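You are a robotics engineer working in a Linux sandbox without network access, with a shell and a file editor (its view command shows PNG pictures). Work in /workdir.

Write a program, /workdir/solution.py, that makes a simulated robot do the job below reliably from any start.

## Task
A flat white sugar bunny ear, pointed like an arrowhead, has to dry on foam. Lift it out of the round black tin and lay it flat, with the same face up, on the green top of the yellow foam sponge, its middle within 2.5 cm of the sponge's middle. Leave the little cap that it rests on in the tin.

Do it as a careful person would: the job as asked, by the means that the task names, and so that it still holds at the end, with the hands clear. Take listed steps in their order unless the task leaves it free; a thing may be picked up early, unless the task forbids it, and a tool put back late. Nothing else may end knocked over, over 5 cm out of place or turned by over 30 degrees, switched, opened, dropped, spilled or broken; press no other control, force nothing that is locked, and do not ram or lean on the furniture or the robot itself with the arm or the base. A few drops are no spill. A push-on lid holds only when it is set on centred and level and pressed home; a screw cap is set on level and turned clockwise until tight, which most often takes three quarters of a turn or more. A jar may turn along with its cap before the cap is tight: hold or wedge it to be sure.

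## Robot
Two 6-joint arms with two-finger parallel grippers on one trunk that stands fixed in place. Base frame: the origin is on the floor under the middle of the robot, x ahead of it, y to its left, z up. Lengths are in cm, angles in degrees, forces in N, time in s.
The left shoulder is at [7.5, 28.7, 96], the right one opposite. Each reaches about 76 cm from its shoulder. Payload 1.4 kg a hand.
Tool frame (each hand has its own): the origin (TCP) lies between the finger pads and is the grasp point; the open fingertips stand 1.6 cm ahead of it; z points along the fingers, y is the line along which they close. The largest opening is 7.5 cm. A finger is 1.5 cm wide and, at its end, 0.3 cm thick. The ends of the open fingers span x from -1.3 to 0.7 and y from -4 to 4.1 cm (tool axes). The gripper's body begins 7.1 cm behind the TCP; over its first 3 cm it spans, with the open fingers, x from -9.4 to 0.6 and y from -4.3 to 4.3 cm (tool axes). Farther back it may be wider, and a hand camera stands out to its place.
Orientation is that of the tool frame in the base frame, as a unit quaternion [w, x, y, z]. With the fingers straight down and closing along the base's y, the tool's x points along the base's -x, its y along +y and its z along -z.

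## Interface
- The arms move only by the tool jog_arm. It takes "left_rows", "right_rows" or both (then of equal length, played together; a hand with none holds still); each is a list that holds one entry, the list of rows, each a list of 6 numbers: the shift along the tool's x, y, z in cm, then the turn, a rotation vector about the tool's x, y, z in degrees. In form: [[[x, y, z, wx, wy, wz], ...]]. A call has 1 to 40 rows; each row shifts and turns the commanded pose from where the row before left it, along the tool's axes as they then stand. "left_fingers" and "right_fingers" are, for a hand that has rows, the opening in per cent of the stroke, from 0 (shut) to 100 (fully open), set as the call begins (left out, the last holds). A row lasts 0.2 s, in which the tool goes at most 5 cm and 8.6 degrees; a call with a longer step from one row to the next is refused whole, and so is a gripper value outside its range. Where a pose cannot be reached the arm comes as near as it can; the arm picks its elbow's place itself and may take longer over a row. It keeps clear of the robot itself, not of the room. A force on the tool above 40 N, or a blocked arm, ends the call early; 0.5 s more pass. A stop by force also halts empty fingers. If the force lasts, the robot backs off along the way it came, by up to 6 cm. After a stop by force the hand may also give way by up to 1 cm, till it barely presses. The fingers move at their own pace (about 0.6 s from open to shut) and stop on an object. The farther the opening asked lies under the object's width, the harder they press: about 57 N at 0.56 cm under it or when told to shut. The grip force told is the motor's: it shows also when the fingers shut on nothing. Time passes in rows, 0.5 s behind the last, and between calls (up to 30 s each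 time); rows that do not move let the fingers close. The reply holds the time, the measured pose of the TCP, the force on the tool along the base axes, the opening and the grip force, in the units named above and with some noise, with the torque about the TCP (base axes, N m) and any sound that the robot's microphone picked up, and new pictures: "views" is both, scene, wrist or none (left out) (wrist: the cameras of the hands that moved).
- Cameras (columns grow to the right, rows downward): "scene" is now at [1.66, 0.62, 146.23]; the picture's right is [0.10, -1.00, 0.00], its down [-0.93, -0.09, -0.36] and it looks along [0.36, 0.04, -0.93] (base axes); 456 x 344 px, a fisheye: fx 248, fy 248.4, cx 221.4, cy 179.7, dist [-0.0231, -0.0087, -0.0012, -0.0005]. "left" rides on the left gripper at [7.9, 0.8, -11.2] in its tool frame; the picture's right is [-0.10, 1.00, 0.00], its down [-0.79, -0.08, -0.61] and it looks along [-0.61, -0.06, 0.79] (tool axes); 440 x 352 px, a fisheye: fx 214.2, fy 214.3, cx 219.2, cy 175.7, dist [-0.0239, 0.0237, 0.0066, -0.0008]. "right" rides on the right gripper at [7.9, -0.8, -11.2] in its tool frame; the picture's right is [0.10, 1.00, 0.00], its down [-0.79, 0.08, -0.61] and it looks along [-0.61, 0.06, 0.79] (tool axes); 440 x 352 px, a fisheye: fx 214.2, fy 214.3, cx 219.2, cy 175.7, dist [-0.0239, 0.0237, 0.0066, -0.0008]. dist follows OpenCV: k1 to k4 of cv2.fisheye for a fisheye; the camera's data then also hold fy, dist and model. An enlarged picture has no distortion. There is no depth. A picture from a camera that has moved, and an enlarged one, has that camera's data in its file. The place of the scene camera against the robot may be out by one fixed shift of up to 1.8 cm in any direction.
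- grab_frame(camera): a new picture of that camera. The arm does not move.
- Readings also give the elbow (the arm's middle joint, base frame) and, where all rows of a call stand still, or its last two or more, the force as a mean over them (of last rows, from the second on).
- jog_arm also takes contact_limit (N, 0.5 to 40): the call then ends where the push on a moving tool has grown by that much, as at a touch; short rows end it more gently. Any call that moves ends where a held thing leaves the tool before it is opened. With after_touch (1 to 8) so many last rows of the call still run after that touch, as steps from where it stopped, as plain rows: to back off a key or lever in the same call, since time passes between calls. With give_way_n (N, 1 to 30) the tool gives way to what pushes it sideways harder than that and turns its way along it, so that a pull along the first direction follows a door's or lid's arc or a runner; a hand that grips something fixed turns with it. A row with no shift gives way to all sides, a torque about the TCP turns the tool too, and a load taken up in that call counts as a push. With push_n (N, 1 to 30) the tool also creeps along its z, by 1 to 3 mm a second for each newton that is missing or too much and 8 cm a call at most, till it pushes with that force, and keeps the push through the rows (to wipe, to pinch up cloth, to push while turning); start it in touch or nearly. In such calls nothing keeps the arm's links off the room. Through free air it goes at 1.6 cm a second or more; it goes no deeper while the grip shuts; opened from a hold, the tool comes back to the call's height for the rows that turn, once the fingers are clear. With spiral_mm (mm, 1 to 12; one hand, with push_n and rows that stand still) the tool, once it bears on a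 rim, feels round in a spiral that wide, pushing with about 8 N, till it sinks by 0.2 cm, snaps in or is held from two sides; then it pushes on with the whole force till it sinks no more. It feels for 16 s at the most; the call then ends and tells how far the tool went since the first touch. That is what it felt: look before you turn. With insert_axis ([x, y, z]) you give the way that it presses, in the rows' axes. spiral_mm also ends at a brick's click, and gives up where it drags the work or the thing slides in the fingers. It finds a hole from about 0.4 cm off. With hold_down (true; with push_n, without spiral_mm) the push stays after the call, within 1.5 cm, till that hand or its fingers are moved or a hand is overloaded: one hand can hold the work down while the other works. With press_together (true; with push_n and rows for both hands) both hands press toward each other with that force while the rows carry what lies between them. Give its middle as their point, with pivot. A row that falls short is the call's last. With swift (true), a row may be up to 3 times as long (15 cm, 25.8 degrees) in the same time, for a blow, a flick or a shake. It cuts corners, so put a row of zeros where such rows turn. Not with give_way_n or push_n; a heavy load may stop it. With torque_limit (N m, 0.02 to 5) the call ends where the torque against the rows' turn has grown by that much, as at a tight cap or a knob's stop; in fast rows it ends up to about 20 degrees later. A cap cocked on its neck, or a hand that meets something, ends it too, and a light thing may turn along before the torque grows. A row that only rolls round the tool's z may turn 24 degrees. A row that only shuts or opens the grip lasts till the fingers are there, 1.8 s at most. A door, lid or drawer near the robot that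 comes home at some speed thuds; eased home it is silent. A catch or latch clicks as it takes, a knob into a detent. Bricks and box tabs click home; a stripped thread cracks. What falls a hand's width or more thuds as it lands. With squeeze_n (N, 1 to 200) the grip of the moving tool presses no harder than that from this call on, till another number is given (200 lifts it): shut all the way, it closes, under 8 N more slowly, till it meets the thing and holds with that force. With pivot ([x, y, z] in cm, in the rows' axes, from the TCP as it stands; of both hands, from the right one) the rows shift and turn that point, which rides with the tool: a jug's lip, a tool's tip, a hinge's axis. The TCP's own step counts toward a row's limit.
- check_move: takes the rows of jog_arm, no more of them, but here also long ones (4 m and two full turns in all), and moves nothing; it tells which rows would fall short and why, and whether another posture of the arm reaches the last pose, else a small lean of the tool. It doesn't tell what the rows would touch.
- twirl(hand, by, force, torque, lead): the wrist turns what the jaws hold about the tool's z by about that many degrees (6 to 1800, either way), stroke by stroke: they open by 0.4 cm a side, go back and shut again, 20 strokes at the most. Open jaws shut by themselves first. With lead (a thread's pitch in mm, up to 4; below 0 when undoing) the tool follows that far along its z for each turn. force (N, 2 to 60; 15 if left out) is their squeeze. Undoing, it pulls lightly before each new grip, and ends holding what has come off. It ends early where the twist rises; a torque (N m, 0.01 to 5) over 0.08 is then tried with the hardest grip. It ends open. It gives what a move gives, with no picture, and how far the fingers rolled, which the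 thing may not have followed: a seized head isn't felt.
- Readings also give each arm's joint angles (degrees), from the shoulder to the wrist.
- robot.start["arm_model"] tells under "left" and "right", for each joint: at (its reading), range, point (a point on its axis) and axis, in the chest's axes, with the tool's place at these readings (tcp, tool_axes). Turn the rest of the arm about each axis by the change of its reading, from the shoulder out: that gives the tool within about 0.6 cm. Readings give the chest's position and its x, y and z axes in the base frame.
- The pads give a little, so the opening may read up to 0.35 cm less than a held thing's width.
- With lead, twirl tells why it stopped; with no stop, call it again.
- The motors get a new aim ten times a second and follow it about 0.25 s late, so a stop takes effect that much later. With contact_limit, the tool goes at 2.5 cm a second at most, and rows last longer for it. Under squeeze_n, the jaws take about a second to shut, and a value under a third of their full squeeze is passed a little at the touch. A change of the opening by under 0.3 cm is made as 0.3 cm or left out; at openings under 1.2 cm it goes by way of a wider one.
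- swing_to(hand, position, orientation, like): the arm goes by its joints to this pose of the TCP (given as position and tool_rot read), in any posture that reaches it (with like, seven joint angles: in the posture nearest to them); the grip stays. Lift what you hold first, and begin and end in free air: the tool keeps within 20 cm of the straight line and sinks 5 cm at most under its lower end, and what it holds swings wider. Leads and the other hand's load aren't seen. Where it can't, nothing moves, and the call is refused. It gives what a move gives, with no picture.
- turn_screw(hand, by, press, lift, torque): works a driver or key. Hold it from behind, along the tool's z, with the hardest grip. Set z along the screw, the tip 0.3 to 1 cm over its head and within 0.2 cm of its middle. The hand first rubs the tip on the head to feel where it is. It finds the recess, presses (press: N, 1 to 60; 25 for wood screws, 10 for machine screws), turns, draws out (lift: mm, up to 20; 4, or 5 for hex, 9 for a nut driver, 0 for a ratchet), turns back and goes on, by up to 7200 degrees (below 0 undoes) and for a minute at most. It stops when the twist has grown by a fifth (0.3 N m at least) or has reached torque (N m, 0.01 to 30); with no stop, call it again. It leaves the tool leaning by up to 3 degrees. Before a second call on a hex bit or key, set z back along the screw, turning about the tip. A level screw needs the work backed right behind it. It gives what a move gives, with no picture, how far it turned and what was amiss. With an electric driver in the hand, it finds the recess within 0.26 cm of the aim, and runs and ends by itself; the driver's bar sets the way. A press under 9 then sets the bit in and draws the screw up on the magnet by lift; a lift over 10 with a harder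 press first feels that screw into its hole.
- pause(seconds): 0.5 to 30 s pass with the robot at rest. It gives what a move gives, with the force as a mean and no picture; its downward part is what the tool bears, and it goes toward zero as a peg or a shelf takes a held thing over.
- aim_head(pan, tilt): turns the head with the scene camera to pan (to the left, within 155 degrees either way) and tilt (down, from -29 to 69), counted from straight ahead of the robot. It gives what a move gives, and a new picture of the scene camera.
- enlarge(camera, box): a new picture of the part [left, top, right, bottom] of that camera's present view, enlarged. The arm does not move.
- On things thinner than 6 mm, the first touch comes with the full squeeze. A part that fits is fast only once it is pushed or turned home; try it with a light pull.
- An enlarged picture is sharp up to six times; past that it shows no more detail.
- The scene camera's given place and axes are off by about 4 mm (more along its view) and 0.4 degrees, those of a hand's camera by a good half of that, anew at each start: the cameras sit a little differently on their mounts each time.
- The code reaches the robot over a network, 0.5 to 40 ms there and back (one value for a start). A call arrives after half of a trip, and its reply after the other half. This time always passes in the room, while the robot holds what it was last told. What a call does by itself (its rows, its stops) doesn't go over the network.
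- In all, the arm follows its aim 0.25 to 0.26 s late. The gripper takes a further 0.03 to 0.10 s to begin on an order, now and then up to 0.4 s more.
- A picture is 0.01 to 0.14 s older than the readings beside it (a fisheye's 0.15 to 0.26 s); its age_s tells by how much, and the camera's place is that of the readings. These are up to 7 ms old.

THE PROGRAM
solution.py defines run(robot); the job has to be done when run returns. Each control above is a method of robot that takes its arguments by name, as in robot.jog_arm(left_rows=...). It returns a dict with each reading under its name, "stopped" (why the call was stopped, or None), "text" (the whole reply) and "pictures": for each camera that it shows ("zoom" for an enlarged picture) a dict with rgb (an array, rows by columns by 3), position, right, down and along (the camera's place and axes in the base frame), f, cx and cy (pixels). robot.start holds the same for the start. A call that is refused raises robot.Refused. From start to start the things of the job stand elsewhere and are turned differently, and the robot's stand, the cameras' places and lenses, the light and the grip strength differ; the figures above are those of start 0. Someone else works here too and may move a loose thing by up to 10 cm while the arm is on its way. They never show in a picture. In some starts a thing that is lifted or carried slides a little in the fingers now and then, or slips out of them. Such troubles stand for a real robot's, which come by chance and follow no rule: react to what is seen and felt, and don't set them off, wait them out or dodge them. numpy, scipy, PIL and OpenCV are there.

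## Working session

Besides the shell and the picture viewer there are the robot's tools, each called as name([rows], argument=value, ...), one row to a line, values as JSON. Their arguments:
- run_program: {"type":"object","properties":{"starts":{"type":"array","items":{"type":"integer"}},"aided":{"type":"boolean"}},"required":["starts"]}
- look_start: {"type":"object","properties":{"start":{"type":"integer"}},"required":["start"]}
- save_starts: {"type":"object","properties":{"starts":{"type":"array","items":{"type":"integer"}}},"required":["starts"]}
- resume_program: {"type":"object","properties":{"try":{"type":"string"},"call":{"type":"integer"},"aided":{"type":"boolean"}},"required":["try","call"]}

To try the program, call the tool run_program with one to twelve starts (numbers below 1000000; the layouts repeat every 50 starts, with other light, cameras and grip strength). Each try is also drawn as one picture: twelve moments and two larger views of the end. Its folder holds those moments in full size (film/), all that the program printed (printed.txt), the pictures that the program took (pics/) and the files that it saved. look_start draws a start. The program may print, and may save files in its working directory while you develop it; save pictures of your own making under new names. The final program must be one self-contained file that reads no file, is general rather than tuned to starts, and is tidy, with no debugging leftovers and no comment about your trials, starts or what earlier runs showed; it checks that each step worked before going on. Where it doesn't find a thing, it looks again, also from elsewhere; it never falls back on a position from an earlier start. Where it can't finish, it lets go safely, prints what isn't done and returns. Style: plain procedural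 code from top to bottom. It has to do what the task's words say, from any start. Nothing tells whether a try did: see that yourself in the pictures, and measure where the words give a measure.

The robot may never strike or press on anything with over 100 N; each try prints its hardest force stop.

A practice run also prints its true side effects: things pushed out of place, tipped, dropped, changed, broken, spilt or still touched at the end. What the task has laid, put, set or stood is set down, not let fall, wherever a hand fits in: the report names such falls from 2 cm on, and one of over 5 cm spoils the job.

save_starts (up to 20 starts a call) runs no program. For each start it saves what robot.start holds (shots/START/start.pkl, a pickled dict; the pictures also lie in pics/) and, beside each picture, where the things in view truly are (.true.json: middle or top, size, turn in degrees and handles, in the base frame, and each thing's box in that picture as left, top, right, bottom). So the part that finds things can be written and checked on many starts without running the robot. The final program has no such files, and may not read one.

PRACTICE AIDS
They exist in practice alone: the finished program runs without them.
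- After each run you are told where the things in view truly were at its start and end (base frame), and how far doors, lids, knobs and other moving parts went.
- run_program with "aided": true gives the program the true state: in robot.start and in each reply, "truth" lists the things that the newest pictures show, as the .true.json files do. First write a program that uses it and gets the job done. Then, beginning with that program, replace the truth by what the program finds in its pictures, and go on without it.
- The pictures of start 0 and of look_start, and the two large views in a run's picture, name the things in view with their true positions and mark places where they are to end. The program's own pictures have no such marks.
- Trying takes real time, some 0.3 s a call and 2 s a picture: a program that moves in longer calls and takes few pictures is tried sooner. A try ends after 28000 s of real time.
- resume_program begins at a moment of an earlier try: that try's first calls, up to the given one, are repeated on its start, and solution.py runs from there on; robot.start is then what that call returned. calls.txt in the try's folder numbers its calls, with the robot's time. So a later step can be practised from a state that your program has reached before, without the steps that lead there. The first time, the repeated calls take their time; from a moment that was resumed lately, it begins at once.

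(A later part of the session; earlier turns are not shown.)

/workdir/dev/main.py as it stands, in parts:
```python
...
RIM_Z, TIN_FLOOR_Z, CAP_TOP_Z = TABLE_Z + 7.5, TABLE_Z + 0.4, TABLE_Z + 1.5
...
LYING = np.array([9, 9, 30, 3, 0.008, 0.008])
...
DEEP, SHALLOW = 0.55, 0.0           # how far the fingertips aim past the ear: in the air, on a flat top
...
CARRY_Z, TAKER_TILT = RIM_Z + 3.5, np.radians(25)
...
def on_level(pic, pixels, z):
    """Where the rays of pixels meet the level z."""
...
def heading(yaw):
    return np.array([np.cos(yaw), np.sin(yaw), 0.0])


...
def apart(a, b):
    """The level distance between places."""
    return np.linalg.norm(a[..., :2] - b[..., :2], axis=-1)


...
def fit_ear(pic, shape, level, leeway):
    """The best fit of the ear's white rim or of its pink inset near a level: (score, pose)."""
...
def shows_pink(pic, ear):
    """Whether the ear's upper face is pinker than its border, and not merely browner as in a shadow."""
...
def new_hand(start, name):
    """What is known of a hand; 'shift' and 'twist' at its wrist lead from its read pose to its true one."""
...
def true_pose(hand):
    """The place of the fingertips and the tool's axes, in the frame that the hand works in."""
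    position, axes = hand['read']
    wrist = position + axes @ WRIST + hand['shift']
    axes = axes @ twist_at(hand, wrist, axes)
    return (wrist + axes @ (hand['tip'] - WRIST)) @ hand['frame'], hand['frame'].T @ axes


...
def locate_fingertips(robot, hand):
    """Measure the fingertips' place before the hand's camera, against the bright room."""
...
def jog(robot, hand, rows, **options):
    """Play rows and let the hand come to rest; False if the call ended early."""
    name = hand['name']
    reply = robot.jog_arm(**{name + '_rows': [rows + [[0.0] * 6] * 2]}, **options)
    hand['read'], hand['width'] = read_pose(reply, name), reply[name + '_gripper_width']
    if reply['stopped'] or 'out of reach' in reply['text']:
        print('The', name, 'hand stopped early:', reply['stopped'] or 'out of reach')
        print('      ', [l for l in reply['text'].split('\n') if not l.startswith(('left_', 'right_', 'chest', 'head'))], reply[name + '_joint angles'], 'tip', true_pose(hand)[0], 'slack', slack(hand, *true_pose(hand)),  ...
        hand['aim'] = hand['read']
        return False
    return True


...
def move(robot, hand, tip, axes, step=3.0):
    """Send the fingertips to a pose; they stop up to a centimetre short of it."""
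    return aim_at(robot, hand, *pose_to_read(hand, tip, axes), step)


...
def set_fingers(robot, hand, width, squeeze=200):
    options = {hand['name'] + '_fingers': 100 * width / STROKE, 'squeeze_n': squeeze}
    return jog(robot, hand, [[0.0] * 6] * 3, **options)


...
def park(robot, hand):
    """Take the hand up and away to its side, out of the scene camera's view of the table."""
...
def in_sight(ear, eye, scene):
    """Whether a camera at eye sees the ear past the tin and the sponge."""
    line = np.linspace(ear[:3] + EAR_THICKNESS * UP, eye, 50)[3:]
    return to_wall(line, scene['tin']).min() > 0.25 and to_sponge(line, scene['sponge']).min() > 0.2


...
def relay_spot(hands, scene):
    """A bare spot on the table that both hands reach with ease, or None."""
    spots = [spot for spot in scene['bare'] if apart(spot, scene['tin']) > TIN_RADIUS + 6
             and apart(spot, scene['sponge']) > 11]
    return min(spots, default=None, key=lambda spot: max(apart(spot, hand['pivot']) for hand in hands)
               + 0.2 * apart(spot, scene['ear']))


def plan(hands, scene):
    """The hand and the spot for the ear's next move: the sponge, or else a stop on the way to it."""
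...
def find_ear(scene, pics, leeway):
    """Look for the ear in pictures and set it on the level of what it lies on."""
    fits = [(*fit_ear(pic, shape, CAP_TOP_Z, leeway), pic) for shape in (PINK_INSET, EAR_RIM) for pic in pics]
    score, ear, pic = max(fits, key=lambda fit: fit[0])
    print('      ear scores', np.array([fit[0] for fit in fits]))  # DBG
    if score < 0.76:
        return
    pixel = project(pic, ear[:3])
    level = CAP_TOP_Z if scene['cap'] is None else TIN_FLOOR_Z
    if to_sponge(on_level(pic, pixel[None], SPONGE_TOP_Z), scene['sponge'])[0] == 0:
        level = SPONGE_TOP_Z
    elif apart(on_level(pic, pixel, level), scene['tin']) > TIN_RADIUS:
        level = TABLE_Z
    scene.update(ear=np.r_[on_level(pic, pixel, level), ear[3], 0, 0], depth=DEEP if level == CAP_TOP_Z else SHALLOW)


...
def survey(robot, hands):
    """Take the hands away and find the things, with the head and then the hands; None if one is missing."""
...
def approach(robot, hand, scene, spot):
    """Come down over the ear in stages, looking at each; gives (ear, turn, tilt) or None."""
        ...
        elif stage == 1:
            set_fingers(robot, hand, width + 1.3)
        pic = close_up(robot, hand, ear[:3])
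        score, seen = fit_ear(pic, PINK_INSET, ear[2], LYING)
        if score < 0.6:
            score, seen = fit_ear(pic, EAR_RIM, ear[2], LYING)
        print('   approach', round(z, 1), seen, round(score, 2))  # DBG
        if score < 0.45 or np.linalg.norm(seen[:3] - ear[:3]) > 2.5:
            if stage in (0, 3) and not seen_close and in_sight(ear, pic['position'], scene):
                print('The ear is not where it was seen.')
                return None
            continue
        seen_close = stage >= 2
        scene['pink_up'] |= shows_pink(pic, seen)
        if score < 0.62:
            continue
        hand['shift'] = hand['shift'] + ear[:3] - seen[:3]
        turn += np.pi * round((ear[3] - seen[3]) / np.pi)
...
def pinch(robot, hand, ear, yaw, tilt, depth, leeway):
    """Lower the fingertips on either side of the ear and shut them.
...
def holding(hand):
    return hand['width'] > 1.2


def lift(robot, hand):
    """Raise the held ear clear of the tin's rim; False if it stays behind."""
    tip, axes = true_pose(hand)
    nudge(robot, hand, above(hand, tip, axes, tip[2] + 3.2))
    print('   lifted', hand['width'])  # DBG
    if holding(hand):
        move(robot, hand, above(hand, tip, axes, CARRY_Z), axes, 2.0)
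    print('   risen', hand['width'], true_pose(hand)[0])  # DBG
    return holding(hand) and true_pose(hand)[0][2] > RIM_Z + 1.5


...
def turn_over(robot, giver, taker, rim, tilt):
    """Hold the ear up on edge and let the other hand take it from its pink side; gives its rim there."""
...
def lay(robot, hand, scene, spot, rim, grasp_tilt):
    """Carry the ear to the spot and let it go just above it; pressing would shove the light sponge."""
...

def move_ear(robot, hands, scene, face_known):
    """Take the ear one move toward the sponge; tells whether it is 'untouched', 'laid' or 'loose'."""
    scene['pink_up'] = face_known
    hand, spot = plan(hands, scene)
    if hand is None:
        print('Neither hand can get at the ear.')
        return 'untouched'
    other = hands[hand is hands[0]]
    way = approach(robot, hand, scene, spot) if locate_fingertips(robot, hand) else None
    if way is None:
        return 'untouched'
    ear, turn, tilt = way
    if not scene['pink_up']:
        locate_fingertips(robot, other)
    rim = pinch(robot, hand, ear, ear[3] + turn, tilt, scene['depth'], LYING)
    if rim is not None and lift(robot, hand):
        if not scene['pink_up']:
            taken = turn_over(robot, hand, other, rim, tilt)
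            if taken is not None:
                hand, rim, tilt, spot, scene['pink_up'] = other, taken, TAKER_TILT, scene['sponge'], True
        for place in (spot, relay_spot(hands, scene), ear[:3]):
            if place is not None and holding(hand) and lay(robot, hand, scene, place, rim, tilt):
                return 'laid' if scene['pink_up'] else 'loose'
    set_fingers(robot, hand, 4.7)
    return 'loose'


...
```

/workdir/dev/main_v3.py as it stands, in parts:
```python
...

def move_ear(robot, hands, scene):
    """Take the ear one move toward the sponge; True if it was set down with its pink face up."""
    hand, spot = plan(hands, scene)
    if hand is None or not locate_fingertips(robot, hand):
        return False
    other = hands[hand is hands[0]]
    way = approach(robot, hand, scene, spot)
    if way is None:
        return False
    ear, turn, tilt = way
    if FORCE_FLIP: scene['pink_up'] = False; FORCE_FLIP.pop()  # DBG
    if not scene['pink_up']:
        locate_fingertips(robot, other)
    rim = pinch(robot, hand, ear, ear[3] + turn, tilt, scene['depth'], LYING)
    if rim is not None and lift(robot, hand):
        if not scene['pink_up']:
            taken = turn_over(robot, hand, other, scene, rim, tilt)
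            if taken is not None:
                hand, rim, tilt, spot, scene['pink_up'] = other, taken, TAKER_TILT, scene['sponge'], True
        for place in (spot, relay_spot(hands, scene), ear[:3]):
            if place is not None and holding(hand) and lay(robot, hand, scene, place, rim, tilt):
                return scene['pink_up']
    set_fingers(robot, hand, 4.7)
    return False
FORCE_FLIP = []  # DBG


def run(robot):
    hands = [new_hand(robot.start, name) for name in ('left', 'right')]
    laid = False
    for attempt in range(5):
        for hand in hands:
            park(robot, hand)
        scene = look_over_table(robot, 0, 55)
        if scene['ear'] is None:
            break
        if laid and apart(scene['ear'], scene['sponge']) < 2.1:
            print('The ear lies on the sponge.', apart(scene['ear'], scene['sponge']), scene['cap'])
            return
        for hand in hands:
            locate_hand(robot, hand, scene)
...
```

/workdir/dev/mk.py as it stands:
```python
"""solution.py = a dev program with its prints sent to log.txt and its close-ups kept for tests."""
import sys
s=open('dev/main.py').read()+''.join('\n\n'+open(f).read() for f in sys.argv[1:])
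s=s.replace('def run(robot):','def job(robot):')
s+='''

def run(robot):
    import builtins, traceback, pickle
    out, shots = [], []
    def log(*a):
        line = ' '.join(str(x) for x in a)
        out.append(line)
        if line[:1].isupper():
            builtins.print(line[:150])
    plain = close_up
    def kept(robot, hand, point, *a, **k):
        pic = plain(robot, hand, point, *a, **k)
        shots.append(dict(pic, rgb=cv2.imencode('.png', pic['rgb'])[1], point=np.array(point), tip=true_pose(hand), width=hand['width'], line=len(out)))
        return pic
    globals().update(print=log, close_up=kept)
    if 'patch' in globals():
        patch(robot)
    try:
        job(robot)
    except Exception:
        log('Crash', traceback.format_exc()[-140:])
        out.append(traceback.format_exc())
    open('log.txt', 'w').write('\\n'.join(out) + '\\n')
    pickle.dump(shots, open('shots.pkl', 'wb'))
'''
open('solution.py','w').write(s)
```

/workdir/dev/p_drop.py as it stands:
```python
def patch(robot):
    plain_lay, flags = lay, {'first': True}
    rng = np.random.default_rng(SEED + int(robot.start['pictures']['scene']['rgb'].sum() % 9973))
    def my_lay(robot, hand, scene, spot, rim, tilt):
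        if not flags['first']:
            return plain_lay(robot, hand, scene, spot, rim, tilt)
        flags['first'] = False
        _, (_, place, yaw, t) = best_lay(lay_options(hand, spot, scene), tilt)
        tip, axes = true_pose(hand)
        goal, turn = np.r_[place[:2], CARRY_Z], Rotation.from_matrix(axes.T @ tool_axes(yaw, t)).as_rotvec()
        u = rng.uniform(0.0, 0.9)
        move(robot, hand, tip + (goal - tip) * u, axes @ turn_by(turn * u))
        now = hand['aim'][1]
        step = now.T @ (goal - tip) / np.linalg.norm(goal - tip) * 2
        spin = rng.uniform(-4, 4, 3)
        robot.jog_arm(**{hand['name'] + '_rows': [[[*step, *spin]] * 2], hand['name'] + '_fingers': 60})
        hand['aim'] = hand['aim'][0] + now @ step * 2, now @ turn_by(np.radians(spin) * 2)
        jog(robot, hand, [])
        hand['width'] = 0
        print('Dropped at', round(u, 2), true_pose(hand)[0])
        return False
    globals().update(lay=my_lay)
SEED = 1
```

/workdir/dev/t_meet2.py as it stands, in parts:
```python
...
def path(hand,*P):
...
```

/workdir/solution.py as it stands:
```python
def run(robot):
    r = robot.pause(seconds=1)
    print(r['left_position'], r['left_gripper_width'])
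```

resume_program(try="036_start54", call=226, aided=true)

```text
start 54: the program ran to its end; ended at 301 s after 1 calls; force stops 0; side effects: ear was dropped, not set down; picture: runs/048_start54/film.png
truly, at the start (base frame, cm): sugar bunny ear middle [56.0, -16.9, 77.7], turned 0.0 degrees; sponge middle [58.5, 0.0, 77.6]; cake tin middle [56.0, -16.9, 79.7], turned -90.0 degrees
truly, at the end (base frame, cm): sugar bunny ear middle [58.3, -0.1, 79.4], turned -26.0 degrees; sponge middle [58.5, 0.0, 77.6]
truly, parts that move: golden syrup bottle flip lid turns from 0 (shut) to 150 (open) degrees: -0 at the start, -0 to -0 on the way, -0 at the end
[25.32, 46.14, 102.26] 3.65
```

```bash
cd /workdir && sed -n 118,178p runs/036_start54/calls.txt | tr '\n' ';'
```

```text
118 151.0 s enlarge;119 152.4 s jog_arm;120 152.4 s enlarge;121 153.8 s jog_arm;122 153.8 s enlarge;123 155.0 s jog_arm;124 155.1 s enlarge;125 156.2 s jog_arm;126 156.2 s enlarge;127 158.8 s jog_arm;128 158.8 s enlarge;129 161.2 s jog_arm;130 163.2 s jog_arm;131 165.5 s jog_arm;132 168.2 s jog_arm;133 172.1 s jog_arm;134 173.8 s jog_arm;135 175.0 s jog_arm;136 176.1 s jog_arm;137 178.2 s jog_arm;138 181.8 s jog_arm;139 183.7 s jog_arm;140 184.8 s jog_arm;141 188.0 s jog_arm;142 189.0 s aim_head;143 189.1 s enlarge;144 189.1 s enlarge;145 189.1 s enlarge;146 191.9 s grab_frame;147 192.3 s grab_frame;148 199.1 s jog_arm;149 199.1 s grab_frame;150 199.9 s enlarge;151 201.5 s jog_arm;152 203.0 s jog_arm;153 203.0 s enlarge;154 204.5 s jog_arm;155 204.5 s enlarge;156 206.0 s jog_arm;157 206.0 s enlarge;158 208.5 s jog_arm;159 208.5 s enlarge;160 209.9 s jog_arm;161 209.9 s enlarge;162 211.3 s jog_arm;163 211.3 s enlarge;164 212.6 s jog_arm;165 212.6 s enlarge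;166 213.8 s jog_arm;167 213.8 s enlarge;168 215.0 s jog_arm;169 215.0 s enlarge;170 216.2 s jog_arm;171 216.2 s enlarge;172 219.2 s jog_arm;173 219.2 s enlarge;174 221.6 s jog_arm;175 223.3 s jog_arm;176 225.7 s jog_arm;177 230.0 s jog_arm;178 232.7 s jog_arm;
```

resume_program(try="036_start54", call=130, aided=true)

```text
start 54: the program ran to its end; ended at 165 s after 1 calls; force stops 0; side effects: ear tipped; ear is still touched; picture: runs/049_start54/film.png
truly, at the start (base frame, cm): sugar bunny ear middle [56.0, -16.9, 77.7], turned 0.0 degrees; sponge middle [58.5, 0.0, 77.6]; cake tin middle [56.0, -16.9, 79.7], turned -90.0 degrees
truly, at the end (base frame, cm): sugar bunny ear middle [61.7, -15.9, 86.1], turned -3.0 degrees; sponge middle [58.5, 0.0, 77.6]; cake tin middle [55.9, -16.7, 79.7], turned -89.0 degrees; lid middle [55.5, -16.7, 76.9], turned -90.0 degrees; ramekin middle [72.5, -14.4, 78.3], turned -90.0 degrees; golden syrup bottle middle [83.0, -19.9, 84.3], turned -70.0 degrees; tub lid middle [76.5, 6.6, 76.4], turned -90.0 degrees; plain cupcake in a yellow case middle [84.1, -35.0, 80.2]; cooling rack middle [95.0, -38.9, 76.9], turned 0.0 degrees; plain cupcake in a pink case middle [95.0, -42.9, 80.1]; frosting tub middle [89.4, 17.3, 80.6], turned -90.0 degrees; plastic spoon middle [104.0, -12.5, 76.6], turned 6.0 degrees
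truly, parts that move: golden syrup bottle flip lid turns from 0 (shut) to 150 (open) degrees: -0 at the start, -0 to -0 on the way, -0 at the end
[25.87, 45.75, 101.6] 7.49
```

resume_program(try="036_start54", call=175, aided=true)

```text
start 54: the program ran to its end; ended at 227 s after 1 calls; force stops 0; side effects: ear on the floor; ear was dropped, not set down; picture: runs/050_start54/film.png
truly, at the start (base frame, cm): sugar bunny ear middle [56.0, -16.9, 77.7], turned 0.0 degrees; sponge middle [58.5, 0.0, 77.6]; cake tin middle [56.0, -16.9, 79.7], turned -90.0 degrees
truly, at the end (base frame, cm): sponge middle [58.5, 0.0, 77.6]; cake tin middle [55.9, -16.7, 79.7], turned -89.0 degrees; lid middle [55.5, -16.7, 76.9], turned -90.0 degrees; ramekin middle [72.5, -14.4, 78.3], turned -90.0 degrees; golden syrup bottle flip lid middle [83.0, -19.9, 93.1], turned to -0.0 degrees (shut 0.0, open 150.0); golden syrup bottle middle [83.0, -19.9, 84.3], turned -70.0 degrees; tub lid middle [76.5, 6.6, 76.4], turned -90.0 degrees; plain cupcake in a yellow case middle [84.1, -35.0, 80.2]
truly, parts that move: golden syrup bottle flip lid turns from 0 (shut) to 150 (open) degrees: -0 at the start, -0 to -0 on the way, -0 at the end
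[25.95, 45.78, 101.26] 4.99
```

```bash
cd /workdir && python - <<'E'
import glob,re,collections
c=collections.Counter()
for d in sorted(glob.glob('runs/03[4-9]_*')+glob.glob('runs/04[0-6]_*')):
    L=[l for l in open(d+'/log.txt') if l.strip().startswith('approach')][:4]
    for i,l in enumerate(L):
        s=float(l.split()[-1]); c[i,s>=0.62]+=1
        if s<0.9: print(d,i,l.strip())
print(c)
E
```

```text
runs/034_start57 2 approach 83.5 [ 51.64 -14.08  76.88   6.29   0.     0.  ] 0.85
Counter({(0, True): 96, (1, True): 96, (2, True): 96, (3, True): 96})
```

```bash
cd /workdir && ls runs/038_start212/pics | tail -12; cat runs/038_start212/pics/$(ls runs/038_start212/pics | grep zoom.json | tail -1); ls dev
```

```text
054_scene.json
054_scene.png
055_zoom.json
055_zoom.png
056_zoom.json
056_zoom.png
057_zoom.json
057_zoom.png
058_left.json
058_left.png
060_right.json
060_right.png
{"position": [3.73, 0.01, 148.0], "right": [0.0015, -1.0, 0.0], "down": [-0.8184, -0.0012, -0.5747], "along": [0.5747, 0.0008, -0.8184], "f": 608.9, "cx": 459.1, "cy": 181.4, "age_s": 0.166}a.png
b.png
core.py
core_old.py
exp.py
layouts.pkl
lib.py
loc.py
m0.png
m12.png
m24.png
main.py
main_v1.py
main_v2.py
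main_v3.py
main_v4.py
main_v5.py
main_v6.py
mk.py
mont.py
o.txt
ov.py
p_drop.py
p_flip.py
p_high.py
p_slide.py
p_sq.py
shape.py
shape2.py
summ.py
t_cap.py
t_cover.py
t_len.py
t_meet.py
t_meet2.py
t_pink.py
t_plan.py
t_plan2.py
t_rim.py
t_rim2.py
t_scene.py
t_shape.py
t_slide.py
t_tip.py
t_top.py
util.py
v.png
v2.png
```

```bash
cd /workdir && cat > dev/t_face.py <<'E'
import sys,glob,json,re; sys.path.insert(0,'dev')
import numpy as np, cv2
import main as M
from multiprocessing import Pool
vals=[]
M.print=lambda *a: vals.append(a[1]) if a[0].strip()=='pink' else None
def load(f):
    d={k:(np.array(v) if isinstance(v,list) else v) for k,v in json.load(open(f)).items()}
    d['rgb']=cv2.imread(f[:-5]+'.png')[...,::-1].copy(); return d
def one(d):
    L=open(d+'/log.txt').read().split('\n')
    fs=sorted(glob.glob(d+'/pics/*.json'))
    groups=[fs[i+1:i+4] for i,f in enumerate(fs) if f.endswith('scene.json') and i+3<len(fs) and all('zoom' in g for g in fs[i+1:i+4])]
    out=[]
    for g in groups:
        pics=[load(f) for f in g]
        fits=[(*M.fit_ear(p,sh,M.CAP_TOP_Z,M.FAR_OFF),p) for sh in (M.PINK_INSET,M.EAR_RIM) for p in pics]
        sc,e,p=max(fits,key=lambda f:f[0])
        if sc<0.76: out.append(None); continue
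        vals.clear(); M.shows_pink(p,e); out.append(float(vals[0]))
    return d[5:],out
if __name__=='__main__':
    R=Pool(4).map(one,sorted(glob.glob('runs/03[5-9]_*')+glob.glob('runs/04[46]_*')))
    print('last',sorted(r[1][-1] or -9 for r in R))
    for r in R:
        if len(r[1])>2: print(r)
E
time python dev/t_face.py
```

```text
last [-9, -9, 0.02, 0.06, 0.08, 0.08, 0.09, 0.1, 0.11, 0.11, 0.12, 0.12, 0.13, 0.16, 0.16, 0.16, 0.16, 0.17, 0.18, 0.18, 0.19, 0.2, 0.2, 0.2, 0.2, 0.2, 0.2, 0.21, 0.21, 0.21, 0.22, 0.22, 0.22, 0.22, 0.23, 0.23, 0.24, 0.24, 0.24, 0.24, 0.24, 0.24, 0.24, 0.25, 0.25, 0.25, 0.25, 0.25, 0.25, 0.25, 0.26, 0.26, 0.26, 0.27, 0.27, 0.27, 0.27, 0.27, 0.28, 0.28, 0.28, 0.29, 0.29, 0.29, 0.29, 0.3]
('035_start0', [0.27, 0.22, 0.25])
('035_start11', [0.29, 0.26, 0.28, 0.26, 0.29])
('035_start13', [0.12, -0.01, 0.07, 0.08])
('035_start14', [0.25, 0.25, 0.17, 0.24])
('035_start16', [0.23, 0.19, 0.18])
('035_start19', [0.27, 0.2, 0.23])
('035_start23', [0.29, 0.3, None, None, None, 0.25, 0.24])
('035_start27', [0.27, None, None, None, None, None, None, None, None, None, None, None, None, None, None, None, None, None, None, None, None, None, None, None, None])
('035_start4', [0.28, None, None, None, None, None, None, None, None, None, None, None, None, None, None, None, None, None, None, None, None, None, None, None, None])
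('035_start6', [0.24, 0.25, 0.21])
('036_start10', [0.24, -0.01, 0.24])
('036_start12', [0.28, -0.01, 0.23])
('036_start16', [0.22, 0.19, 0.18])
('036_start21', [0.28, -0.0, 0.3])
('036_start27', [0.26, -0.01, None, None, None, 0.25, 0.28, 0.24])
('036_start4', [0.28, None, None, -0.01, -0.0, 0.25])
('036_start54', [0.18, -0.01, -0.02, 0.01, 0.0, 0.09, 0.17])
('036_start77', [0.25, 0.0, 0.01, 0.24])
('037_start206', [0.25, -0.01, 0.22])
('039_start255', [0.15, None, None, 0.15, 0.15, 0.06])
('039_start273', [0.14, 0.2, 0.17, 0.09, 0.09])
('046_start20', [0.25, 0.26, 0.24])
('046_start4', [0.28, 0.27, -0.0, 0.25])
('046_start54', [0.2, 0.14, 0.16])
('046_start6', [0.24, 0.22, 0.21])
real	5m50.288s
user	10m48.011s
sys	0m1.946s
```

```bash
cd /workdir && python - <<'E'
s=open('dev/main.py').read()
def rep(a,b,n=1):
    global s
    assert s.count(a)==n,(s.count(a),a)
    s=s.replace(a,b)

rep('''    name = hand['name']
    reply = robot.jog_arm(**{name + '_rows': [rows + [[0.0] * 6] * 2]}, **options)
''','''    name = hand['name']
    try:
        reply = robot.jog_arm(**{name + '_rows': [rows + [[0.0] * 6] * 2]}, **options)
    except robot.Refused as reason:
        print('A move of the', name, 'hand was refused:', reason)
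        hand['aim'] = hand['read']
        return False
''')

rep('''    scene.update(ear=np.r_[on_level(pic, pixel, level), ear[3], 0, 0], depth=DEEP if level == CAP_TOP_Z else SHALLOW)
''','''    scene.update(ear=np.r_[on_level(pic, pixel, level), ear[3], 0, 0], pink_up=shows_pink(pic, ear),
                 depth=DEEP if level == CAP_TOP_Z else SHALLOW)
''')

rep('''            if stage in (0, 3) and not seen_close and in_sight(ear, pic['position'], scene):
''','''            may_be_hidden = stage in (1, 2) or seen_close or not in_sight(ear, pic['position'], scene)
            if scene['depth'] == DEEP or not may_be_hidden:
''')

a=s.index("def move_ear(")
s=s[:a]+'''def move_ear(robot, hands, scene):
    """Take the ear one move toward lying pink face up on the sponge; True if it was set down."""
    hand, spot = plan(hands, scene)
    if hand is None:
        print('Neither hand can get at the ear.')
        return False
    other = hands[1] if hand is hands[0] else hands[0]
    way = approach(robot, hand, scene, spot) if locate_fingertips(robot, hand) else None
    if way is None:
        return False
    ear, turn, tilt = way
    relay, face_down = relay_spot(hands, scene), not scene['pink_up']
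    if face_down and (abs(np.sin(turn)) > 0.6 or tilt < 0) and relay is not None and apart(relay, ear) > 3:
        spot, face_down = relay, False      # turning it over needs a square grip, so first bring it into the open
    if face_down:
        locate_fingertips(robot, other)
    rim = pinch(robot, hand, ear, ear[3] + turn, tilt, scene['depth'], LYING)
    if rim is not None and lift(robot, hand):
        taken = turn_over(robot, hand, other, rim, tilt) if face_down else None
        if taken is not None:
            hand, rim, tilt, spot = other, taken, TAKER_TILT, scene['sponge']
        for place in (spot, relay, ear[:3]):
            if place is not None and holding(hand) and lay(robot, hand, scene, place, rim, tilt):
                return True
    set_fingers(robot, hand, 4.7)
    return False


def pink_face_up(robot, hands, scene):
    """Whether the pink face is up, as it was in the tin; a hand looks closely if the head does not see it."""
    hand, spot = (None, None) if scene['pink_up'] else plan(hands, scene)
    if hand is not None:
        approach(robot, hand, scene, spot)
        park(robot, hand)
    return scene['pink_up']


def run(robot):
    hands = [new_hand(robot.start, name) for name in ('left', 'right')]
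    set_down = False
    for attempts_left in range(8, -1, -1):
        scene = survey(robot, hands)
        if scene is None:
            print('Not done: the ear, the tin or the sponge could not be found.')
            return
        off_middle = apart(scene['ear'], scene['sponge'])
        if set_down and off_middle < 1.9 and pink_face_up(robot, hands, scene):
            print('Done: the ear lies pink face up on the sponge, %.1f cm from its middle.' % off_middle)
            if scene['cap'] is None:
                print('Not confirmed: the cap could not be seen in the tin.')
            return
        set_down = attempts_left > 0 and move_ear(robot, hands, scene)
    print('Not done: the ear has not been laid face up on the middle of the sponge.')
'''

rep('''    """Raise the held ear clear of the tin's rim; False if it stays behind."""
''','''    """Raise the held ear clear of the tin's rim; False if it stays behind or has to be put back."""
''')
rep('''    return holding(hand) and true_pose(hand)[0][2] > RIM_Z + 1.5
''','''    clear = true_pose(hand)[0][2] > RIM_Z + 1.5
    if holding(hand) and not clear:
        move(robot, hand, tip, axes, 1.0)
    return holding(hand) and clear
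''')
open('dev/main.py','w').write(s)
E
cat > dev/p_moved.py <<'E'
def patch(robot):
    plain, flags = survey, {'first': True}
    rng = np.random.default_rng(int(robot.start['pictures']['scene']['rgb'].sum() % 9973))
    def my_survey(robot, hands):
        scene = plain(robot, hands)
        if flags['first']:
            flags['first'] = False
            d = heading(rng.uniform(0, 6.28)) * rng.uniform(2, 10)
            if rng.random() < 0.5:
                scene['sponge'][:3] += d
                print('Sponge off by', d)
            else:
                scene['tin'] += d
                scene['ear'][:3] += d
                print('Tin off by', d)
        return scene
    globals().update(survey=my_survey)
E
python dev/mk.py dev/p_moved.py
```

```text
(no output)
```

run_program(starts=[300,301,302,303,308,309,310,311,313,315], aided=true)

```text
start 300: the program ran to its end; ended at 88 s after 62 calls; force stops 0; side effects: none; picture: runs/051_start300/film.png
truly, at the start (base frame, cm): sugar bunny ear middle [51.0, -15.0, 77.7], turned 0.0 degrees; sponge middle [48.7, 18.1, 77.6]; cake tin middle [51.0, -15.0, 79.7], turned -90.0 degrees
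truly, at the end (base frame, cm): sugar bunny ear middle [48.8, 18.3, 79.4], turned -41.0 degrees; sponge middle [48.8, 18.0, 77.6]; cake tin middle [51.0, -15.0, 79.7], turned -90.0 degrees
truly, parts that move: golden syrup bottle flip lid turns from 0 (shut) to 150 (open) degrees: -0 at the start, -0 to -0 on the way, -0 at the end
Tin off by [-2.42 -6.04  0.  ]
The ear is not where it was seen.
Done: the ear lies pink face up on the sponge, 0.4 cm from its middle.

start 301: the program ran to its end; ended at 121 s after 75 calls; force stops 0; side effects: none; picture: runs/051_start301/film.png
truly, at the start (base frame, cm): sugar bunny ear middle [46.0, -14.2, 77.7], turned 0.0 degrees; sponge middle [47.8, 19.2, 77.6]; cake tin middle [46.0, -14.2, 79.7], turned -90.0 degrees; lid middle [46.0, -14.2, 76.9], turned -90.0 degrees
truly, at the end (base frame, cm): sugar bunny ear middle [47.8, 19.1, 79.4], turned -35.0 degrees; sponge middle [47.8, 19.2, 77.6]; cake tin middle [46.0, -14.2, 79.7], turned -90.0 degrees
truly, parts that move: golden syrup bottle flip lid turns from 0 (shut) to 150 (open) degrees: -0 at the start, -0 to -0 on the way, -0 at the end
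Tin off by [-7.78 -3.86  0.  ]
The ear is not where it was seen.
Done: the ear lies pink face up on the sponge, 0.3 cm from its middle.

start 302: the program ran to its end; ended at 73 s after 51 calls; force stops 0; side effects: none; picture: runs/051_start302/film.png
truly, at the start (base frame, cm): sugar bunny ear middle [38.6, -7.0, 77.7], turned 0.0 degrees; sponge middle [40.8, 19.5, 77.6]; cake tin middle [38.6, -7.0, 79.7], turned -90.0 degrees; lid middle [38.6, -7.0, 76.9], turned -90.0 degrees; tub lid middle [59.1, 16.5, 76.4], turned -90.0 degrees; ramekin middle [55.1, -4.5, 78.3], turned -90.0 degrees
truly, at the end (base frame, cm): sugar bunny ear middle [40.8, 19.4, 79.4], turned 73.0 degrees; sponge middle [40.8, 19.5, 77.6]
truly, parts that move: golden syrup bottle flip lid turns from 0 (shut) to 150 (open) degrees: -0 at the start, -0 to -0 on the way, -0 at the end
Sponge off by [7.68 2.83 0.  ]
Done: the ear lies pink face up on the sponge, 0.1 cm from its middle.

start 303: the program ran to its end; ended at 87 s after 61 calls; force stops 0; side effects: none; picture: runs/051_start303/film.png
truly, at the start (base frame, cm): sugar bunny ear middle [51.0, -16.9, 77.7], turned 0.0 degrees; sponge middle [51.3, 2.6, 77.6]; cake tin middle [51.0, -16.9, 79.7], turned -90.0 degrees; ramekin middle [67.5, -14.4, 78.3], turned -90.0 degrees; golden syrup bottle flip lid middle [78.0, -19.9, 93.1], turned to -0.0 degrees (shut 0.0, open 150.0)
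truly, at the end (base frame, cm): sugar bunny ear middle [51.4, 2.8, 79.4], turned -54.0 degrees; sponge middle [51.3, 2.6, 77.6]
truly, parts that move: golden syrup bottle flip lid turns from 0 (shut) to 150 (open) degrees: -0 at the start, -0 to -0 on the way, -0 at the end
Tin off by [-7.14  5.71  0.  ]
The ear is not where it was seen.
Done: the ear lies pink face up on the sponge, 0.5 cm from its middle.

start 308: the program ran to its end; ended at 93 s after 70 calls; force stops 0; side effects: none; picture: runs/051_start308/film.png
truly, at the start (base frame, cm): sugar bunny ear middle [51.0, -2.5, 77.7], turned 0.0 degrees; sponge middle [53.5, 23.0, 77.6]; cake tin middle [51.0, -2.5, 79.7], turned -90.0 degrees
truly, at the end (base frame, cm): sugar bunny ear middle [53.2, 22.9, 79.4], turned 81.0 degrees; sponge middle [53.5, 23.0, 77.6]
truly, parts that move: golden syrup bottle flip lid turns from 0 (shut) to 150 (open) degrees: -0 at the start, -0 to -0 on the way, -0 at the end
Tin off by [ 2.66 -4.44  0.  ]
The ear is not where it was seen.
Done: the ear lies pink face up on the sponge, 0.2 cm from its middle.

start 309: the program ran to its end; ended at 76 s after 51 calls; force stops 0; side effects: none; picture: runs/051_start309/film.png
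truly, at the start (base frame, cm): sugar bunny ear middle [46.4, -7.0, 77.7], turned 0.0 degrees; sponge middle [45.7, 27.3, 77.6]; cake tin middle [46.4, -7.0, 79.7], turned -90.0 degrees; lid middle [46.4, -7.0, 76.9], turned -90.0 degrees; tub lid middle [66.9, 16.5, 76.4], turned -90.0 degrees
truly, at the end (base frame, cm): sugar bunny ear middle [44.6, 27.0, 79.4], turned 87.0 degrees; sponge middle [45.7, 27.3, 77.6]
truly, parts that move: golden syrup bottle flip lid turns from 0 (shut) to 150 (open) degrees: -0 at the start, -0 to -0 on the way, -0 at the end
Sponge off by [-8.76  4.6   0.  ]
Done: the ear lies pink face up on the sponge, 0.9 cm from its middle.

start 310: the program ran to its end; ended at 83 s after 60 calls; force stops 0; side effects: none; picture: runs/051_start310/film.png
truly, at the start (base frame, cm): sugar bunny ear middle [51.0, -12.1, 77.7], turned 0.0 degrees; sponge middle [47.8, 10.8, 77.6]; cake tin middle [51.0, -12.1, 79.7], turned -90.0 degrees
truly, at the end (base frame, cm): sugar bunny ear middle [47.7, 10.6, 79.4], turned -44.0 degrees; sponge middle [47.8, 10.8, 77.6]
truly, parts that move: golden syrup bottle flip lid turns from 0 (shut) to 150 (open) degrees: -0 at the start, -0 to -0 on the way, -0 at the end
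Tin off by [-1.63 -5.24  0.  ]
The ear is not where it was seen.
Done: the ear lies pink face up on the sponge, 0.1 cm from its middle.

start 311: the program ran to its end; ended at 72 s after 49 calls; force stops 0; side effects: none; picture: runs/051_start311/film.png
truly, at the start (base frame, cm): sugar bunny ear middle [41.8, -7.0, 77.7], turned 0.0 degrees; sponge middle [50.9, 24.8, 77.6]; cake tin middle [41.8, -7.0, 79.7], turned -90.0 degrees; tub lid middle [62.3, 16.5, 76.4], turned -90.0 degrees; lid middle [41.8, -7.0, 76.9], turned -90.0 degrees; ramekin middle [58.3, -4.5, 78.3], turned -90.0 degrees
truly, at the end (base frame, cm): sugar bunny ear middle [50.5, 24.6, 79.4], turned 93.0 degrees; sponge middle [50.9, 24.8, 77.6]
truly, parts that move: golden syrup bottle flip lid turns from 0 (shut) to 150 (open) degrees: -0 at the start, -0 to -0 on the way, -0 at the end
Tin off by [-1.07 -1.71  0.  ]
Done: the ear lies pink face up on the sponge, 0.2 cm from its middle.

start 313: the program ran to its end; ended at 86 s after 61 calls; force stops 0; side effects: none; picture: runs/051_start313/film.png
truly, at the start (base frame, cm): sugar bunny ear middle [51.0, -12.5, 77.7], turned 0.0 degrees; sponge middle [53.7, 3.6, 77.6]; cake tin middle [51.0, -12.5, 79.7], turned -90.0 degrees; ramekin middle [67.5, -10.0, 78.3], turned -90.0 degrees
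truly, at the end (base frame, cm): sugar bunny ear middle [53.4, 3.5, 79.4], turned -53.0 degrees; sponge middle [53.6, 3.5, 77.6]
truly, parts that move: golden syrup bottle flip lid turns from 0 (shut) to 150 (open) degrees: -0 at the start, -0 to -0 on the way, -0 at the end
Tin off by [0.93 2.88 0.  ]
The ear is not where it was seen.
Done: the ear lies pink face up on the sponge, 0.1 cm from its middle.

start 315: the program ran to its end; ended at 71 s after 50 calls; force stops 0; side effects: none; picture: runs/051_start315/film.png
truly, at the start (base frame, cm): sugar bunny ear middle [51.0, -23.6, 77.7], turned 0.0 degrees; sponge middle [55.3, 2.7, 77.6]; cake tin middle [51.0, -23.6, 79.7], turned -90.0 degrees; lid middle [51.0, -23.6, 76.9], turned -90.0 degrees
truly, at the end (base frame, cm): sugar bunny ear middle [55.0, 2.6, 79.4], turned -56.0 degrees; sponge middle [55.3, 2.7, 77.6]; cake tin middle [51.0, -23.6, 79.7], turned -90.0 degrees; lid middle [50.5, -23.6, 76.9], turned -90.0 degrees
truly, parts that move: golden syrup bottle flip lid turns from 0 (shut) to 150 (open) degrees: -0 at the start, -0 to -0 on the way, -0 at the end
Sponge off by [3.64 3.28 0.  ]
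Done: the ear lies pink face up on the sponge, 0.1 cm from its middle.
```

```bash
cd /workdir && grep -v located runs/051_start301/log.txt | cut -c1-150 | head -60; sed -i 's/^SEED = 1/SEED = 2/' dev/p_drop.py; python dev/mk.py dev/p_drop.py
```

```text
      tin score 0.56 0.2
      cap area 0.2 r 0.49 [ 45.68 -12.08  77.5 ]
      ear scores [0.44 0.47 0.   0.96 0.88 0.  ]
      pink 0.01
   scene tin [ 45.92 -13.28  83.5 ] sponge [48.19 20.13 79.2   2.86] ear [ 46.36 -13.26  77.5    6.26   0.     0.  ] False
Tin off by [-7.78 -3.86  0.  ]
   plan [48.19 20.13 79.2   2.86] [2.14 2.62]
      tips left 0 68 [ 0.24 -0.38  1.52]
   approach 89.0 None 0
The ear is not where it was seen.
      tin score 0.56 0.21
      cap area 0.3 r 0.55 [ 45.62 -12.08  77.5 ]
      ear scores [0.46 0.4  0.   0.89 0.89 0.24]
      pink 0.01
   scene tin [ 45.92 -13.28  83.5 ] sponge [48.15 20.12 79.2   2.84] ear [ 46.37 -13.18  77.5    6.25   0.     0.  ] False
   plan [48.15 20.12 79.2   2.84] [4.7  2.75]
      tips right 0 68 [0.34 0.02 1.53]
   approach 89.0 [ 46.23 -13.17  77.5    6.28   0.     0.  ] 1.0
      pink 0.26
   grasp right 2.67 [90. 25.  0.] slack 9.2
   approach 88.0 [ 46.38 -13.25  77.46   6.28   0.     0.  ] 1.0
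      pink 0.2
   approach 83.5 [ 46.33 -13.17  77.48   6.27   0.     0.01] 1.0
      pink 0.24
   approach 80.5 [ 46.34 -13.16  77.54   6.26   0.01   0.01] 1.0
      pink 0.28
      see [ 46.36 -13.24  77.45   6.25   0.01   0.01] 1.0 w 4.79 tip-ear [ 0.02 -0.56  0.68]
      see [ 46.33 -13.13  77.43   6.25   0.01   0.01] 1.0 w 4.79 tip-ear [-0.02 -0.58 -0.08]
      see [ 46.33 -13.07  77.44   6.25   0.01   0.01] 1.0 w 4.79 tip-ear [ 0.09 -0.56 -0.56]
      see [ 46.26 -13.08  77.4    6.25   0.01   0.01] 1.0 w 3.42 tip-ear [ 0.   -0.59 -0.8 ]
   lifted 3.42
   risen 3.42 [ 45.86 -13.91  86.36]
   lay 3.22 [48.15 20.12 79.2 ] [49.93 44.  ]
      sponge [48.02 19.82 79.2   2.86] w 3.42
   lay 3.16 [48.15 20.12 79.2 ] [49.93 44.  ]
      sponge [47.88 19.61 79.2   2.86] w 3.42
      down [-0.36 -0.37  1.1 ] 3.42
      down [0.27 0.35 1.11] 3.42
      down [0.08 0.09 0.11] 3.42
      tin score 0.56 0.21
      cap area 6.8 r 1.58 [ 45.74 -13.16  77.5 ]
      ear scores [0.43 0.43 0.   0.53 0.58 0.64]
   scene tin [ 45.92 -13.28  83.5 ] sponge [48.15 20.12 79.2   2.84] ear None None
      tin score 0.56 0.21
      cap area 6.9 r 1.6 [ 45.66 -13.12  77.5 ]
      ear scores [0.44 0.54 0.   0.49 0.67 0.65]
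   scene tin [ 45.92 -13.28  83.5 ] sponge [47.97 20.05 79.2   2.84] ear None None
      tin score 0.57 0.2
      cap area 6.7 r 1.54 [ 45.92 -13.22  77.5 ]
      ear scores [0.4  0.43 0.   0.47 0.65 0.6 ]
   scene tin [ 46.16 -13.4   83.5 ] sponge [48.4  20.09 79.2   2.83] ear None None
      ear scores [0. 1.]
      pink 0.3
Done: the ear lies pink face up on the sponge, 0.3 cm from its middle.
```

run_program(starts=[400,401,402,403,405,407,408,413,418,422,424,428], aided=true)

```text
start 400: the program ran to its end; ended at 216 s after 157 calls; force stops 0; side effects: none; picture: runs/052_start400/film.png
truly, at the start (base frame, cm): sugar bunny ear middle [51.0, -15.0, 77.7], turned 0.0 degrees; sponge middle [48.7, 18.1, 77.6]; cake tin middle [51.0, -15.0, 79.7], turned -90.0 degrees; lid middle [51.0, -15.0, 76.9], turned -90.0 degrees
truly, at the end (base frame, cm): sugar bunny ear middle [48.4, 18.1, 79.4], turned -54.0 degrees; sponge middle [48.5, 18.2, 77.6]
truly, parts that move: golden syrup bottle flip lid turns from 0 (shut) to 150 (open) degrees: -0 at the start, -0 to -0 on the way, -0 at the end
Dropped at 0.43 [51.5   2.84 87.26]
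The fingers did not close on the ear alone.
Done: the ear lies pink face up on the sponge, 0.2 cm from its middle.

start 401: the program ran to its end; ended at 120 s after 89 calls; force stops 0; side effects: none; picture: runs/052_start401/film.png
truly, at the start (base frame, cm): sugar bunny ear middle [46.0, -14.2, 77.7], turned 0.0 degrees; sponge middle [47.8, 19.2, 77.6]; cake tin middle [46.0, -14.2, 79.7], turned -90.0 degrees; lid middle [46.0, -14.2, 76.9], turned -90.0 degrees; tub lid middle [66.5, 9.3, 76.4], turned -90.0 degrees
truly, at the end (base frame, cm): sugar bunny ear middle [47.4, 19.3, 79.4], turned 172.0 degrees; sponge middle [47.8, 19.2, 77.6]; cake tin middle [46.0, -14.2, 79.7], turned -90.0 degrees; lid middle [45.5, -14.3, 76.9], turned -91.0 degrees
truly, parts that move: golden syrup bottle flip lid turns from 0 (shut) to 150 (open) degrees: -0 at the start, -0 to -0 on the way, -0 at the end
Dropped at 0.54 [47.56  7.25 87.1 ]
Done: the ear lies pink face up on the sponge, 0.3 cm from its middle.

start 402: the program ran to its end; ended at 106 s after 81 calls; force stops 0; side effects: none; picture: runs/052_start402/film.png
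truly, at the start (base frame, cm): sugar bunny ear middle [38.6, -7.0, 77.7], turned 0.0 degrees; sponge middle [40.8, 19.5, 77.6]; tub lid middle [59.1, 16.5, 76.4], turned -90.0 degrees; cake tin middle [38.6, -7.0, 79.7], turned -90.0 degrees; lid middle [38.6, -7.0, 76.9], turned -90.0 degrees; ramekin middle [55.1, -4.5, 78.3], turned -90.0 degrees; frosting tub middle [72.0, 27.2, 80.6], turned -90.0 degrees
truly, at the end (base frame, cm): sugar bunny ear middle [40.7, 19.4, 79.4], turned -31.0 degrees; sponge middle [40.8, 19.5, 77.6]
truly, parts that move: golden syrup bottle flip lid turns from 0 (shut) to 150 (open) degrees: -0 at the start, -0 to -0 on the way, -0 at the end
Dropped at 0.48 [39.13 10.12 86.46]
Done: the ear lies pink face up on the sponge, 0.1 cm from its middle.

start 403: the program ran to its end; ended at 268 s after 200 calls; force stops 0; side effects: none; picture: runs/052_start403/film.png
truly, at the start (base frame, cm): sugar bunny ear middle [51.0, -16.9, 77.7], turned 0.0 degrees; sponge middle [51.3, 2.6, 77.6]; cake tin middle [51.0, -16.9, 79.7], turned -90.0 degrees; ramekin middle [67.5, -14.4, 78.3], turned -90.0 degrees
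truly, at the end (base frame, cm): sugar bunny ear middle [51.7, 4.3, 79.4], turned 139.0 degrees; sponge middle [52.3, 4.0, 77.6]; cake tin middle [51.0, -16.9, 79.7], turned -90.0 degrees; lid middle [50.6, -17.0, 76.9], turned -91.0 degrees
truly, parts that move: golden syrup bottle flip lid turns from 0 (shut) to 150 (open) degrees: -0 at the start, -0 to -0 on the way, -0 at the end
Dropped at 0.63 [50.53 -0.66 87.2 ]
The fingers did not close on the ear alone.
The right hand stopped early: out of reach
The ear is not where it was seen.
Done: the ear lies pink face up on the sponge, 0.5 cm from its middle.

start 405: the program ran to its end; ended at 225 s after 161 calls; force stops 0; side effects: none; picture: runs/052_start405/film.png
truly, at the start (base frame, cm): sugar bunny ear middle [55.5, -12.0, 77.7], turned 0.0 degrees; sponge middle [50.3, 22.9, 77.6]
truly, at the end (base frame, cm): sugar bunny ear middle [50.1, 23.1, 79.4], turned 137.0 degrees; sponge middle [50.2, 22.9, 77.6]
truly, parts that move: golden syrup bottle flip lid turns from 0 (shut) to 150 (open) degrees: -0 at the start, -0 to -0 on the way, -0 at the end
Dropped at 0.42 [51.65  6.02 86.84]
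Done: the ear lies pink face up on the sponge, 0.3 cm from its middle.

start 407: the program ran to its end; ended at 199 s after 143 calls; force stops 0; side effects: none; picture: runs/052_start407/film.png
truly, at the start (base frame, cm): sugar bunny ear middle [51.0, -12.9, 77.7], turned 0.0 degrees; sponge middle [59.5, 20.4, 77.6]; cake tin middle [51.0, -12.9, 79.7], turned -90.0 degrees; lid middle [51.0, -12.9, 76.9], turned -90.0 degrees
truly, at the end (base frame, cm): sugar bunny ear middle [59.1, 20.2, 79.4], turned 64.0 degrees; sponge middle [59.5, 20.4, 77.6]
truly, parts that move: golden syrup bottle flip lid turns from 0 (shut) to 150 (open) degrees: -0 at the start, -0 to -0 on the way, -0 at the end
Dropped at 0.25 [54.46 -0.82 86.91]
The right hand stopped early: stopped in row 5 (right hand): the held thing left the tool; the commanded pose is now the measured one
Done: the ear lies pink face up on the sponge, 0.1 cm from its middle.

start 408: the program ran to its end; ended at 134 s after 102 calls; force stops 0; side effects: ear was dropped, not set down; ear doesn't lie flat; picture: runs/052_start408/film.png
truly, at the start (base frame, cm): sugar bunny ear middle [51.0, -2.5, 77.7], turned 0.0 degrees; sponge middle [53.5, 23.0, 77.6]; cake tin middle [51.0, -2.5, 79.7], turned -90.0 degrees; lid middle [51.0, -2.5, 76.9], turned -90.0 degrees
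truly, at the end (base frame, cm): sugar bunny ear middle [52.2, 18.4, 79.4], turned 71.0 degrees; sponge middle [53.5, 23.0, 77.6]
truly, parts that move: golden syrup bottle flip lid turns from 0 (shut) to 150 (open) degrees: -0 at the start, -0 to -0 on the way, -0 at the end
Dropped at 0.88 [54.36 23.77 86.72]
Neither hand can get at the ear.
Neither hand can get at the ear.
Neither hand can get at the ear.
Neither hand can get at the ear.
Neither hand can get at the ear.
Neither hand can get at the ear.
Neither hand can get at the ear.
Not done: the ear has not been laid face up on the middle of the sponge.

start 413: the program ran to its end; ended at 229 s after 156 calls; force stops 0; side effects: none; picture: runs/052_start413/film.png
truly, at the start (base frame, cm): sugar bunny ear middle [51.0, -12.5, 77.7], turned 0.0 degrees; sponge middle [53.7, 3.6, 77.6]; cake tin middle [51.0, -12.5, 79.7], turned -90.0 degrees; ramekin middle [67.5, -10.0, 78.3], turned -90.0 degrees
truly, at the end (base frame, cm): sugar bunny ear middle [53.3, 3.6, 79.4], turned -43.0 degrees; sponge middle [53.7, 3.6, 77.6]
truly, parts that move: golden syrup bottle flip lid turns from 0 (shut) to 150 (open) degrees: -0 at the start, -0 to -0 on the way, -0 at the end; turntable platter turns from 0 (shut) to 360 (open) degrees: 0 at the start, 0 to 0 on the way, 0 at the end
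Dropped at 0.35 [52.05 -6.19 86.83]
Done: the ear lies pink face up on the sponge, 0.1 cm from its middle.

start 418: the program ran to its end; ended at 165 s after 112 calls; force stops 0; side effects: none; picture: runs/052_start418/film.png
truly, at the start (base frame, cm): sugar bunny ear middle [49.1, -12.0, 77.7], turned 0.0 degrees; sponge middle [43.0, 18.8, 77.6]; cake tin middle [49.1, -12.0, 79.7], turned -90.0 degrees; lid middle [49.1, -12.0, 76.9], turned -90.0 degrees
truly, at the end (base frame, cm): sugar bunny ear middle [42.4, 18.9, 79.4], turned 129.0 degrees; sponge middle [42.5, 19.2, 77.6]
truly, parts that move: golden syrup bottle flip lid turns from 0 (shut) to 150 (open) degrees: -0 at the start, -0 to -0 on the way, -0 at the end; turntable platter turns from 0 (shut) to 360 (open) degrees: 0 at the start, 0 to 0 on the way, 0 at the end
Dropped at 0.7 [43.67 14.2  87.25]
Done: the ear lies pink face up on the sponge, 0.2 cm from its middle.

start 422: the program ran to its end; ended at 112 s after 100 calls; force stops 0; side effects: ear was dropped, not set down; picture: runs/052_start422/film.png
truly, at the start (base frame, cm): sugar bunny ear middle [51.0, -14.1, 77.7], turned 0.0 degrees; sponge middle [48.9, 14.8, 77.6]; cake tin middle [51.0, -14.1, 79.7], turned -90.0 degrees; lid middle [51.0, -14.1, 76.9], turned -90.0 degrees
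truly, at the end (base frame, cm): sugar bunny ear middle [50.8, -3.1, 76.2], turned -2.0 degrees; sponge middle [48.9, 14.8, 77.6]
truly, parts that move: golden syrup bottle flip lid turns from 0 (shut) to 150 (open) degrees: -0 at the start, -0 to -0 on the way, -0 at the end
Dropped at 0.43 [50.54  1.93 86.97]
Neither hand can get at the ear.
Neither hand can get at the ear.
Neither hand can get at the ear.
Neither hand can get at the ear.
Neither hand can get at the ear.
Neither hand can get at the ear.
Neither hand can get at the ear.
Not done: the ear has not been laid face up on the middle of the sponge.

start 424: the program ran to its end; ended at 493 s after 367 calls; force stops 0; side effects: table sponge was pushed out of place; ear was dropped, not set down; picture: runs/052_start424/film.png
truly, at the start (base frame, cm): sugar bunny ear middle [51.0, -7.1, 77.7], turned 0.0 degrees; sponge middle [52.4, 13.2, 77.6]; cake tin middle [51.0, -7.1, 79.7], turned -90.0 degrees
truly, at the end (base frame, cm): sugar bunny ear middle [46.7, 10.9, 79.4], turned 157.0 degrees; sponge middle [46.8, 10.9, 77.6]
truly, parts that move: golden syrup bottle flip lid turns from 0 (shut) to 150 (open) degrees: -0 at the start, -0 to -0 on the way, -0 at the end
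Dropped at 0.24 [52.72  2.21 86.95]
The right hand stopped early: stopped in row 23 (right hand): the held thing left the tool; the commanded pose is now the measured one
The fingers did not close on the ear alone.
The left hand stopped early: stopped in row 16 (left hand): the held thing left the tool; the commanded pose is now the measured one
Done: the ear lies pink face up on the sponge, 0.0 cm from its middle.

start 428: the program ran to its end; ended at 145 s after 112 calls; force stops 0; side effects: none; picture: runs/052_start428/film.png
truly, at the start (base frame, cm): sugar bunny ear middle [51.0, -23.5, 77.7], turned 0.0 degrees; sponge middle [57.1, 5.5, 77.6]; cake tin middle [51.0, -23.5, 79.7], turned -90.0 degrees
truly, at the end (base frame, cm): sugar bunny ear middle [56.5, 4.9, 79.4], turned -140.0 degrees; sponge middle [56.3, 4.8, 77.6]; cake tin middle [51.0, -23.5, 79.7], turned -90.0 degrees; lid middle [50.3, -23.5, 76.9], turned -91.0 degrees
truly, parts that move: golden syrup bottle flip lid turns from 0 (shut) to 150 (open) degrees: -0 at the start, -0 to -0 on the way, -0 at the end
Dropped at 0.52 [56.3  -5.4  87.15]
The fingers did not close on the ear alone.
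Done: the ear lies pink face up on the sponge, 0.4 cm from its middle.
```

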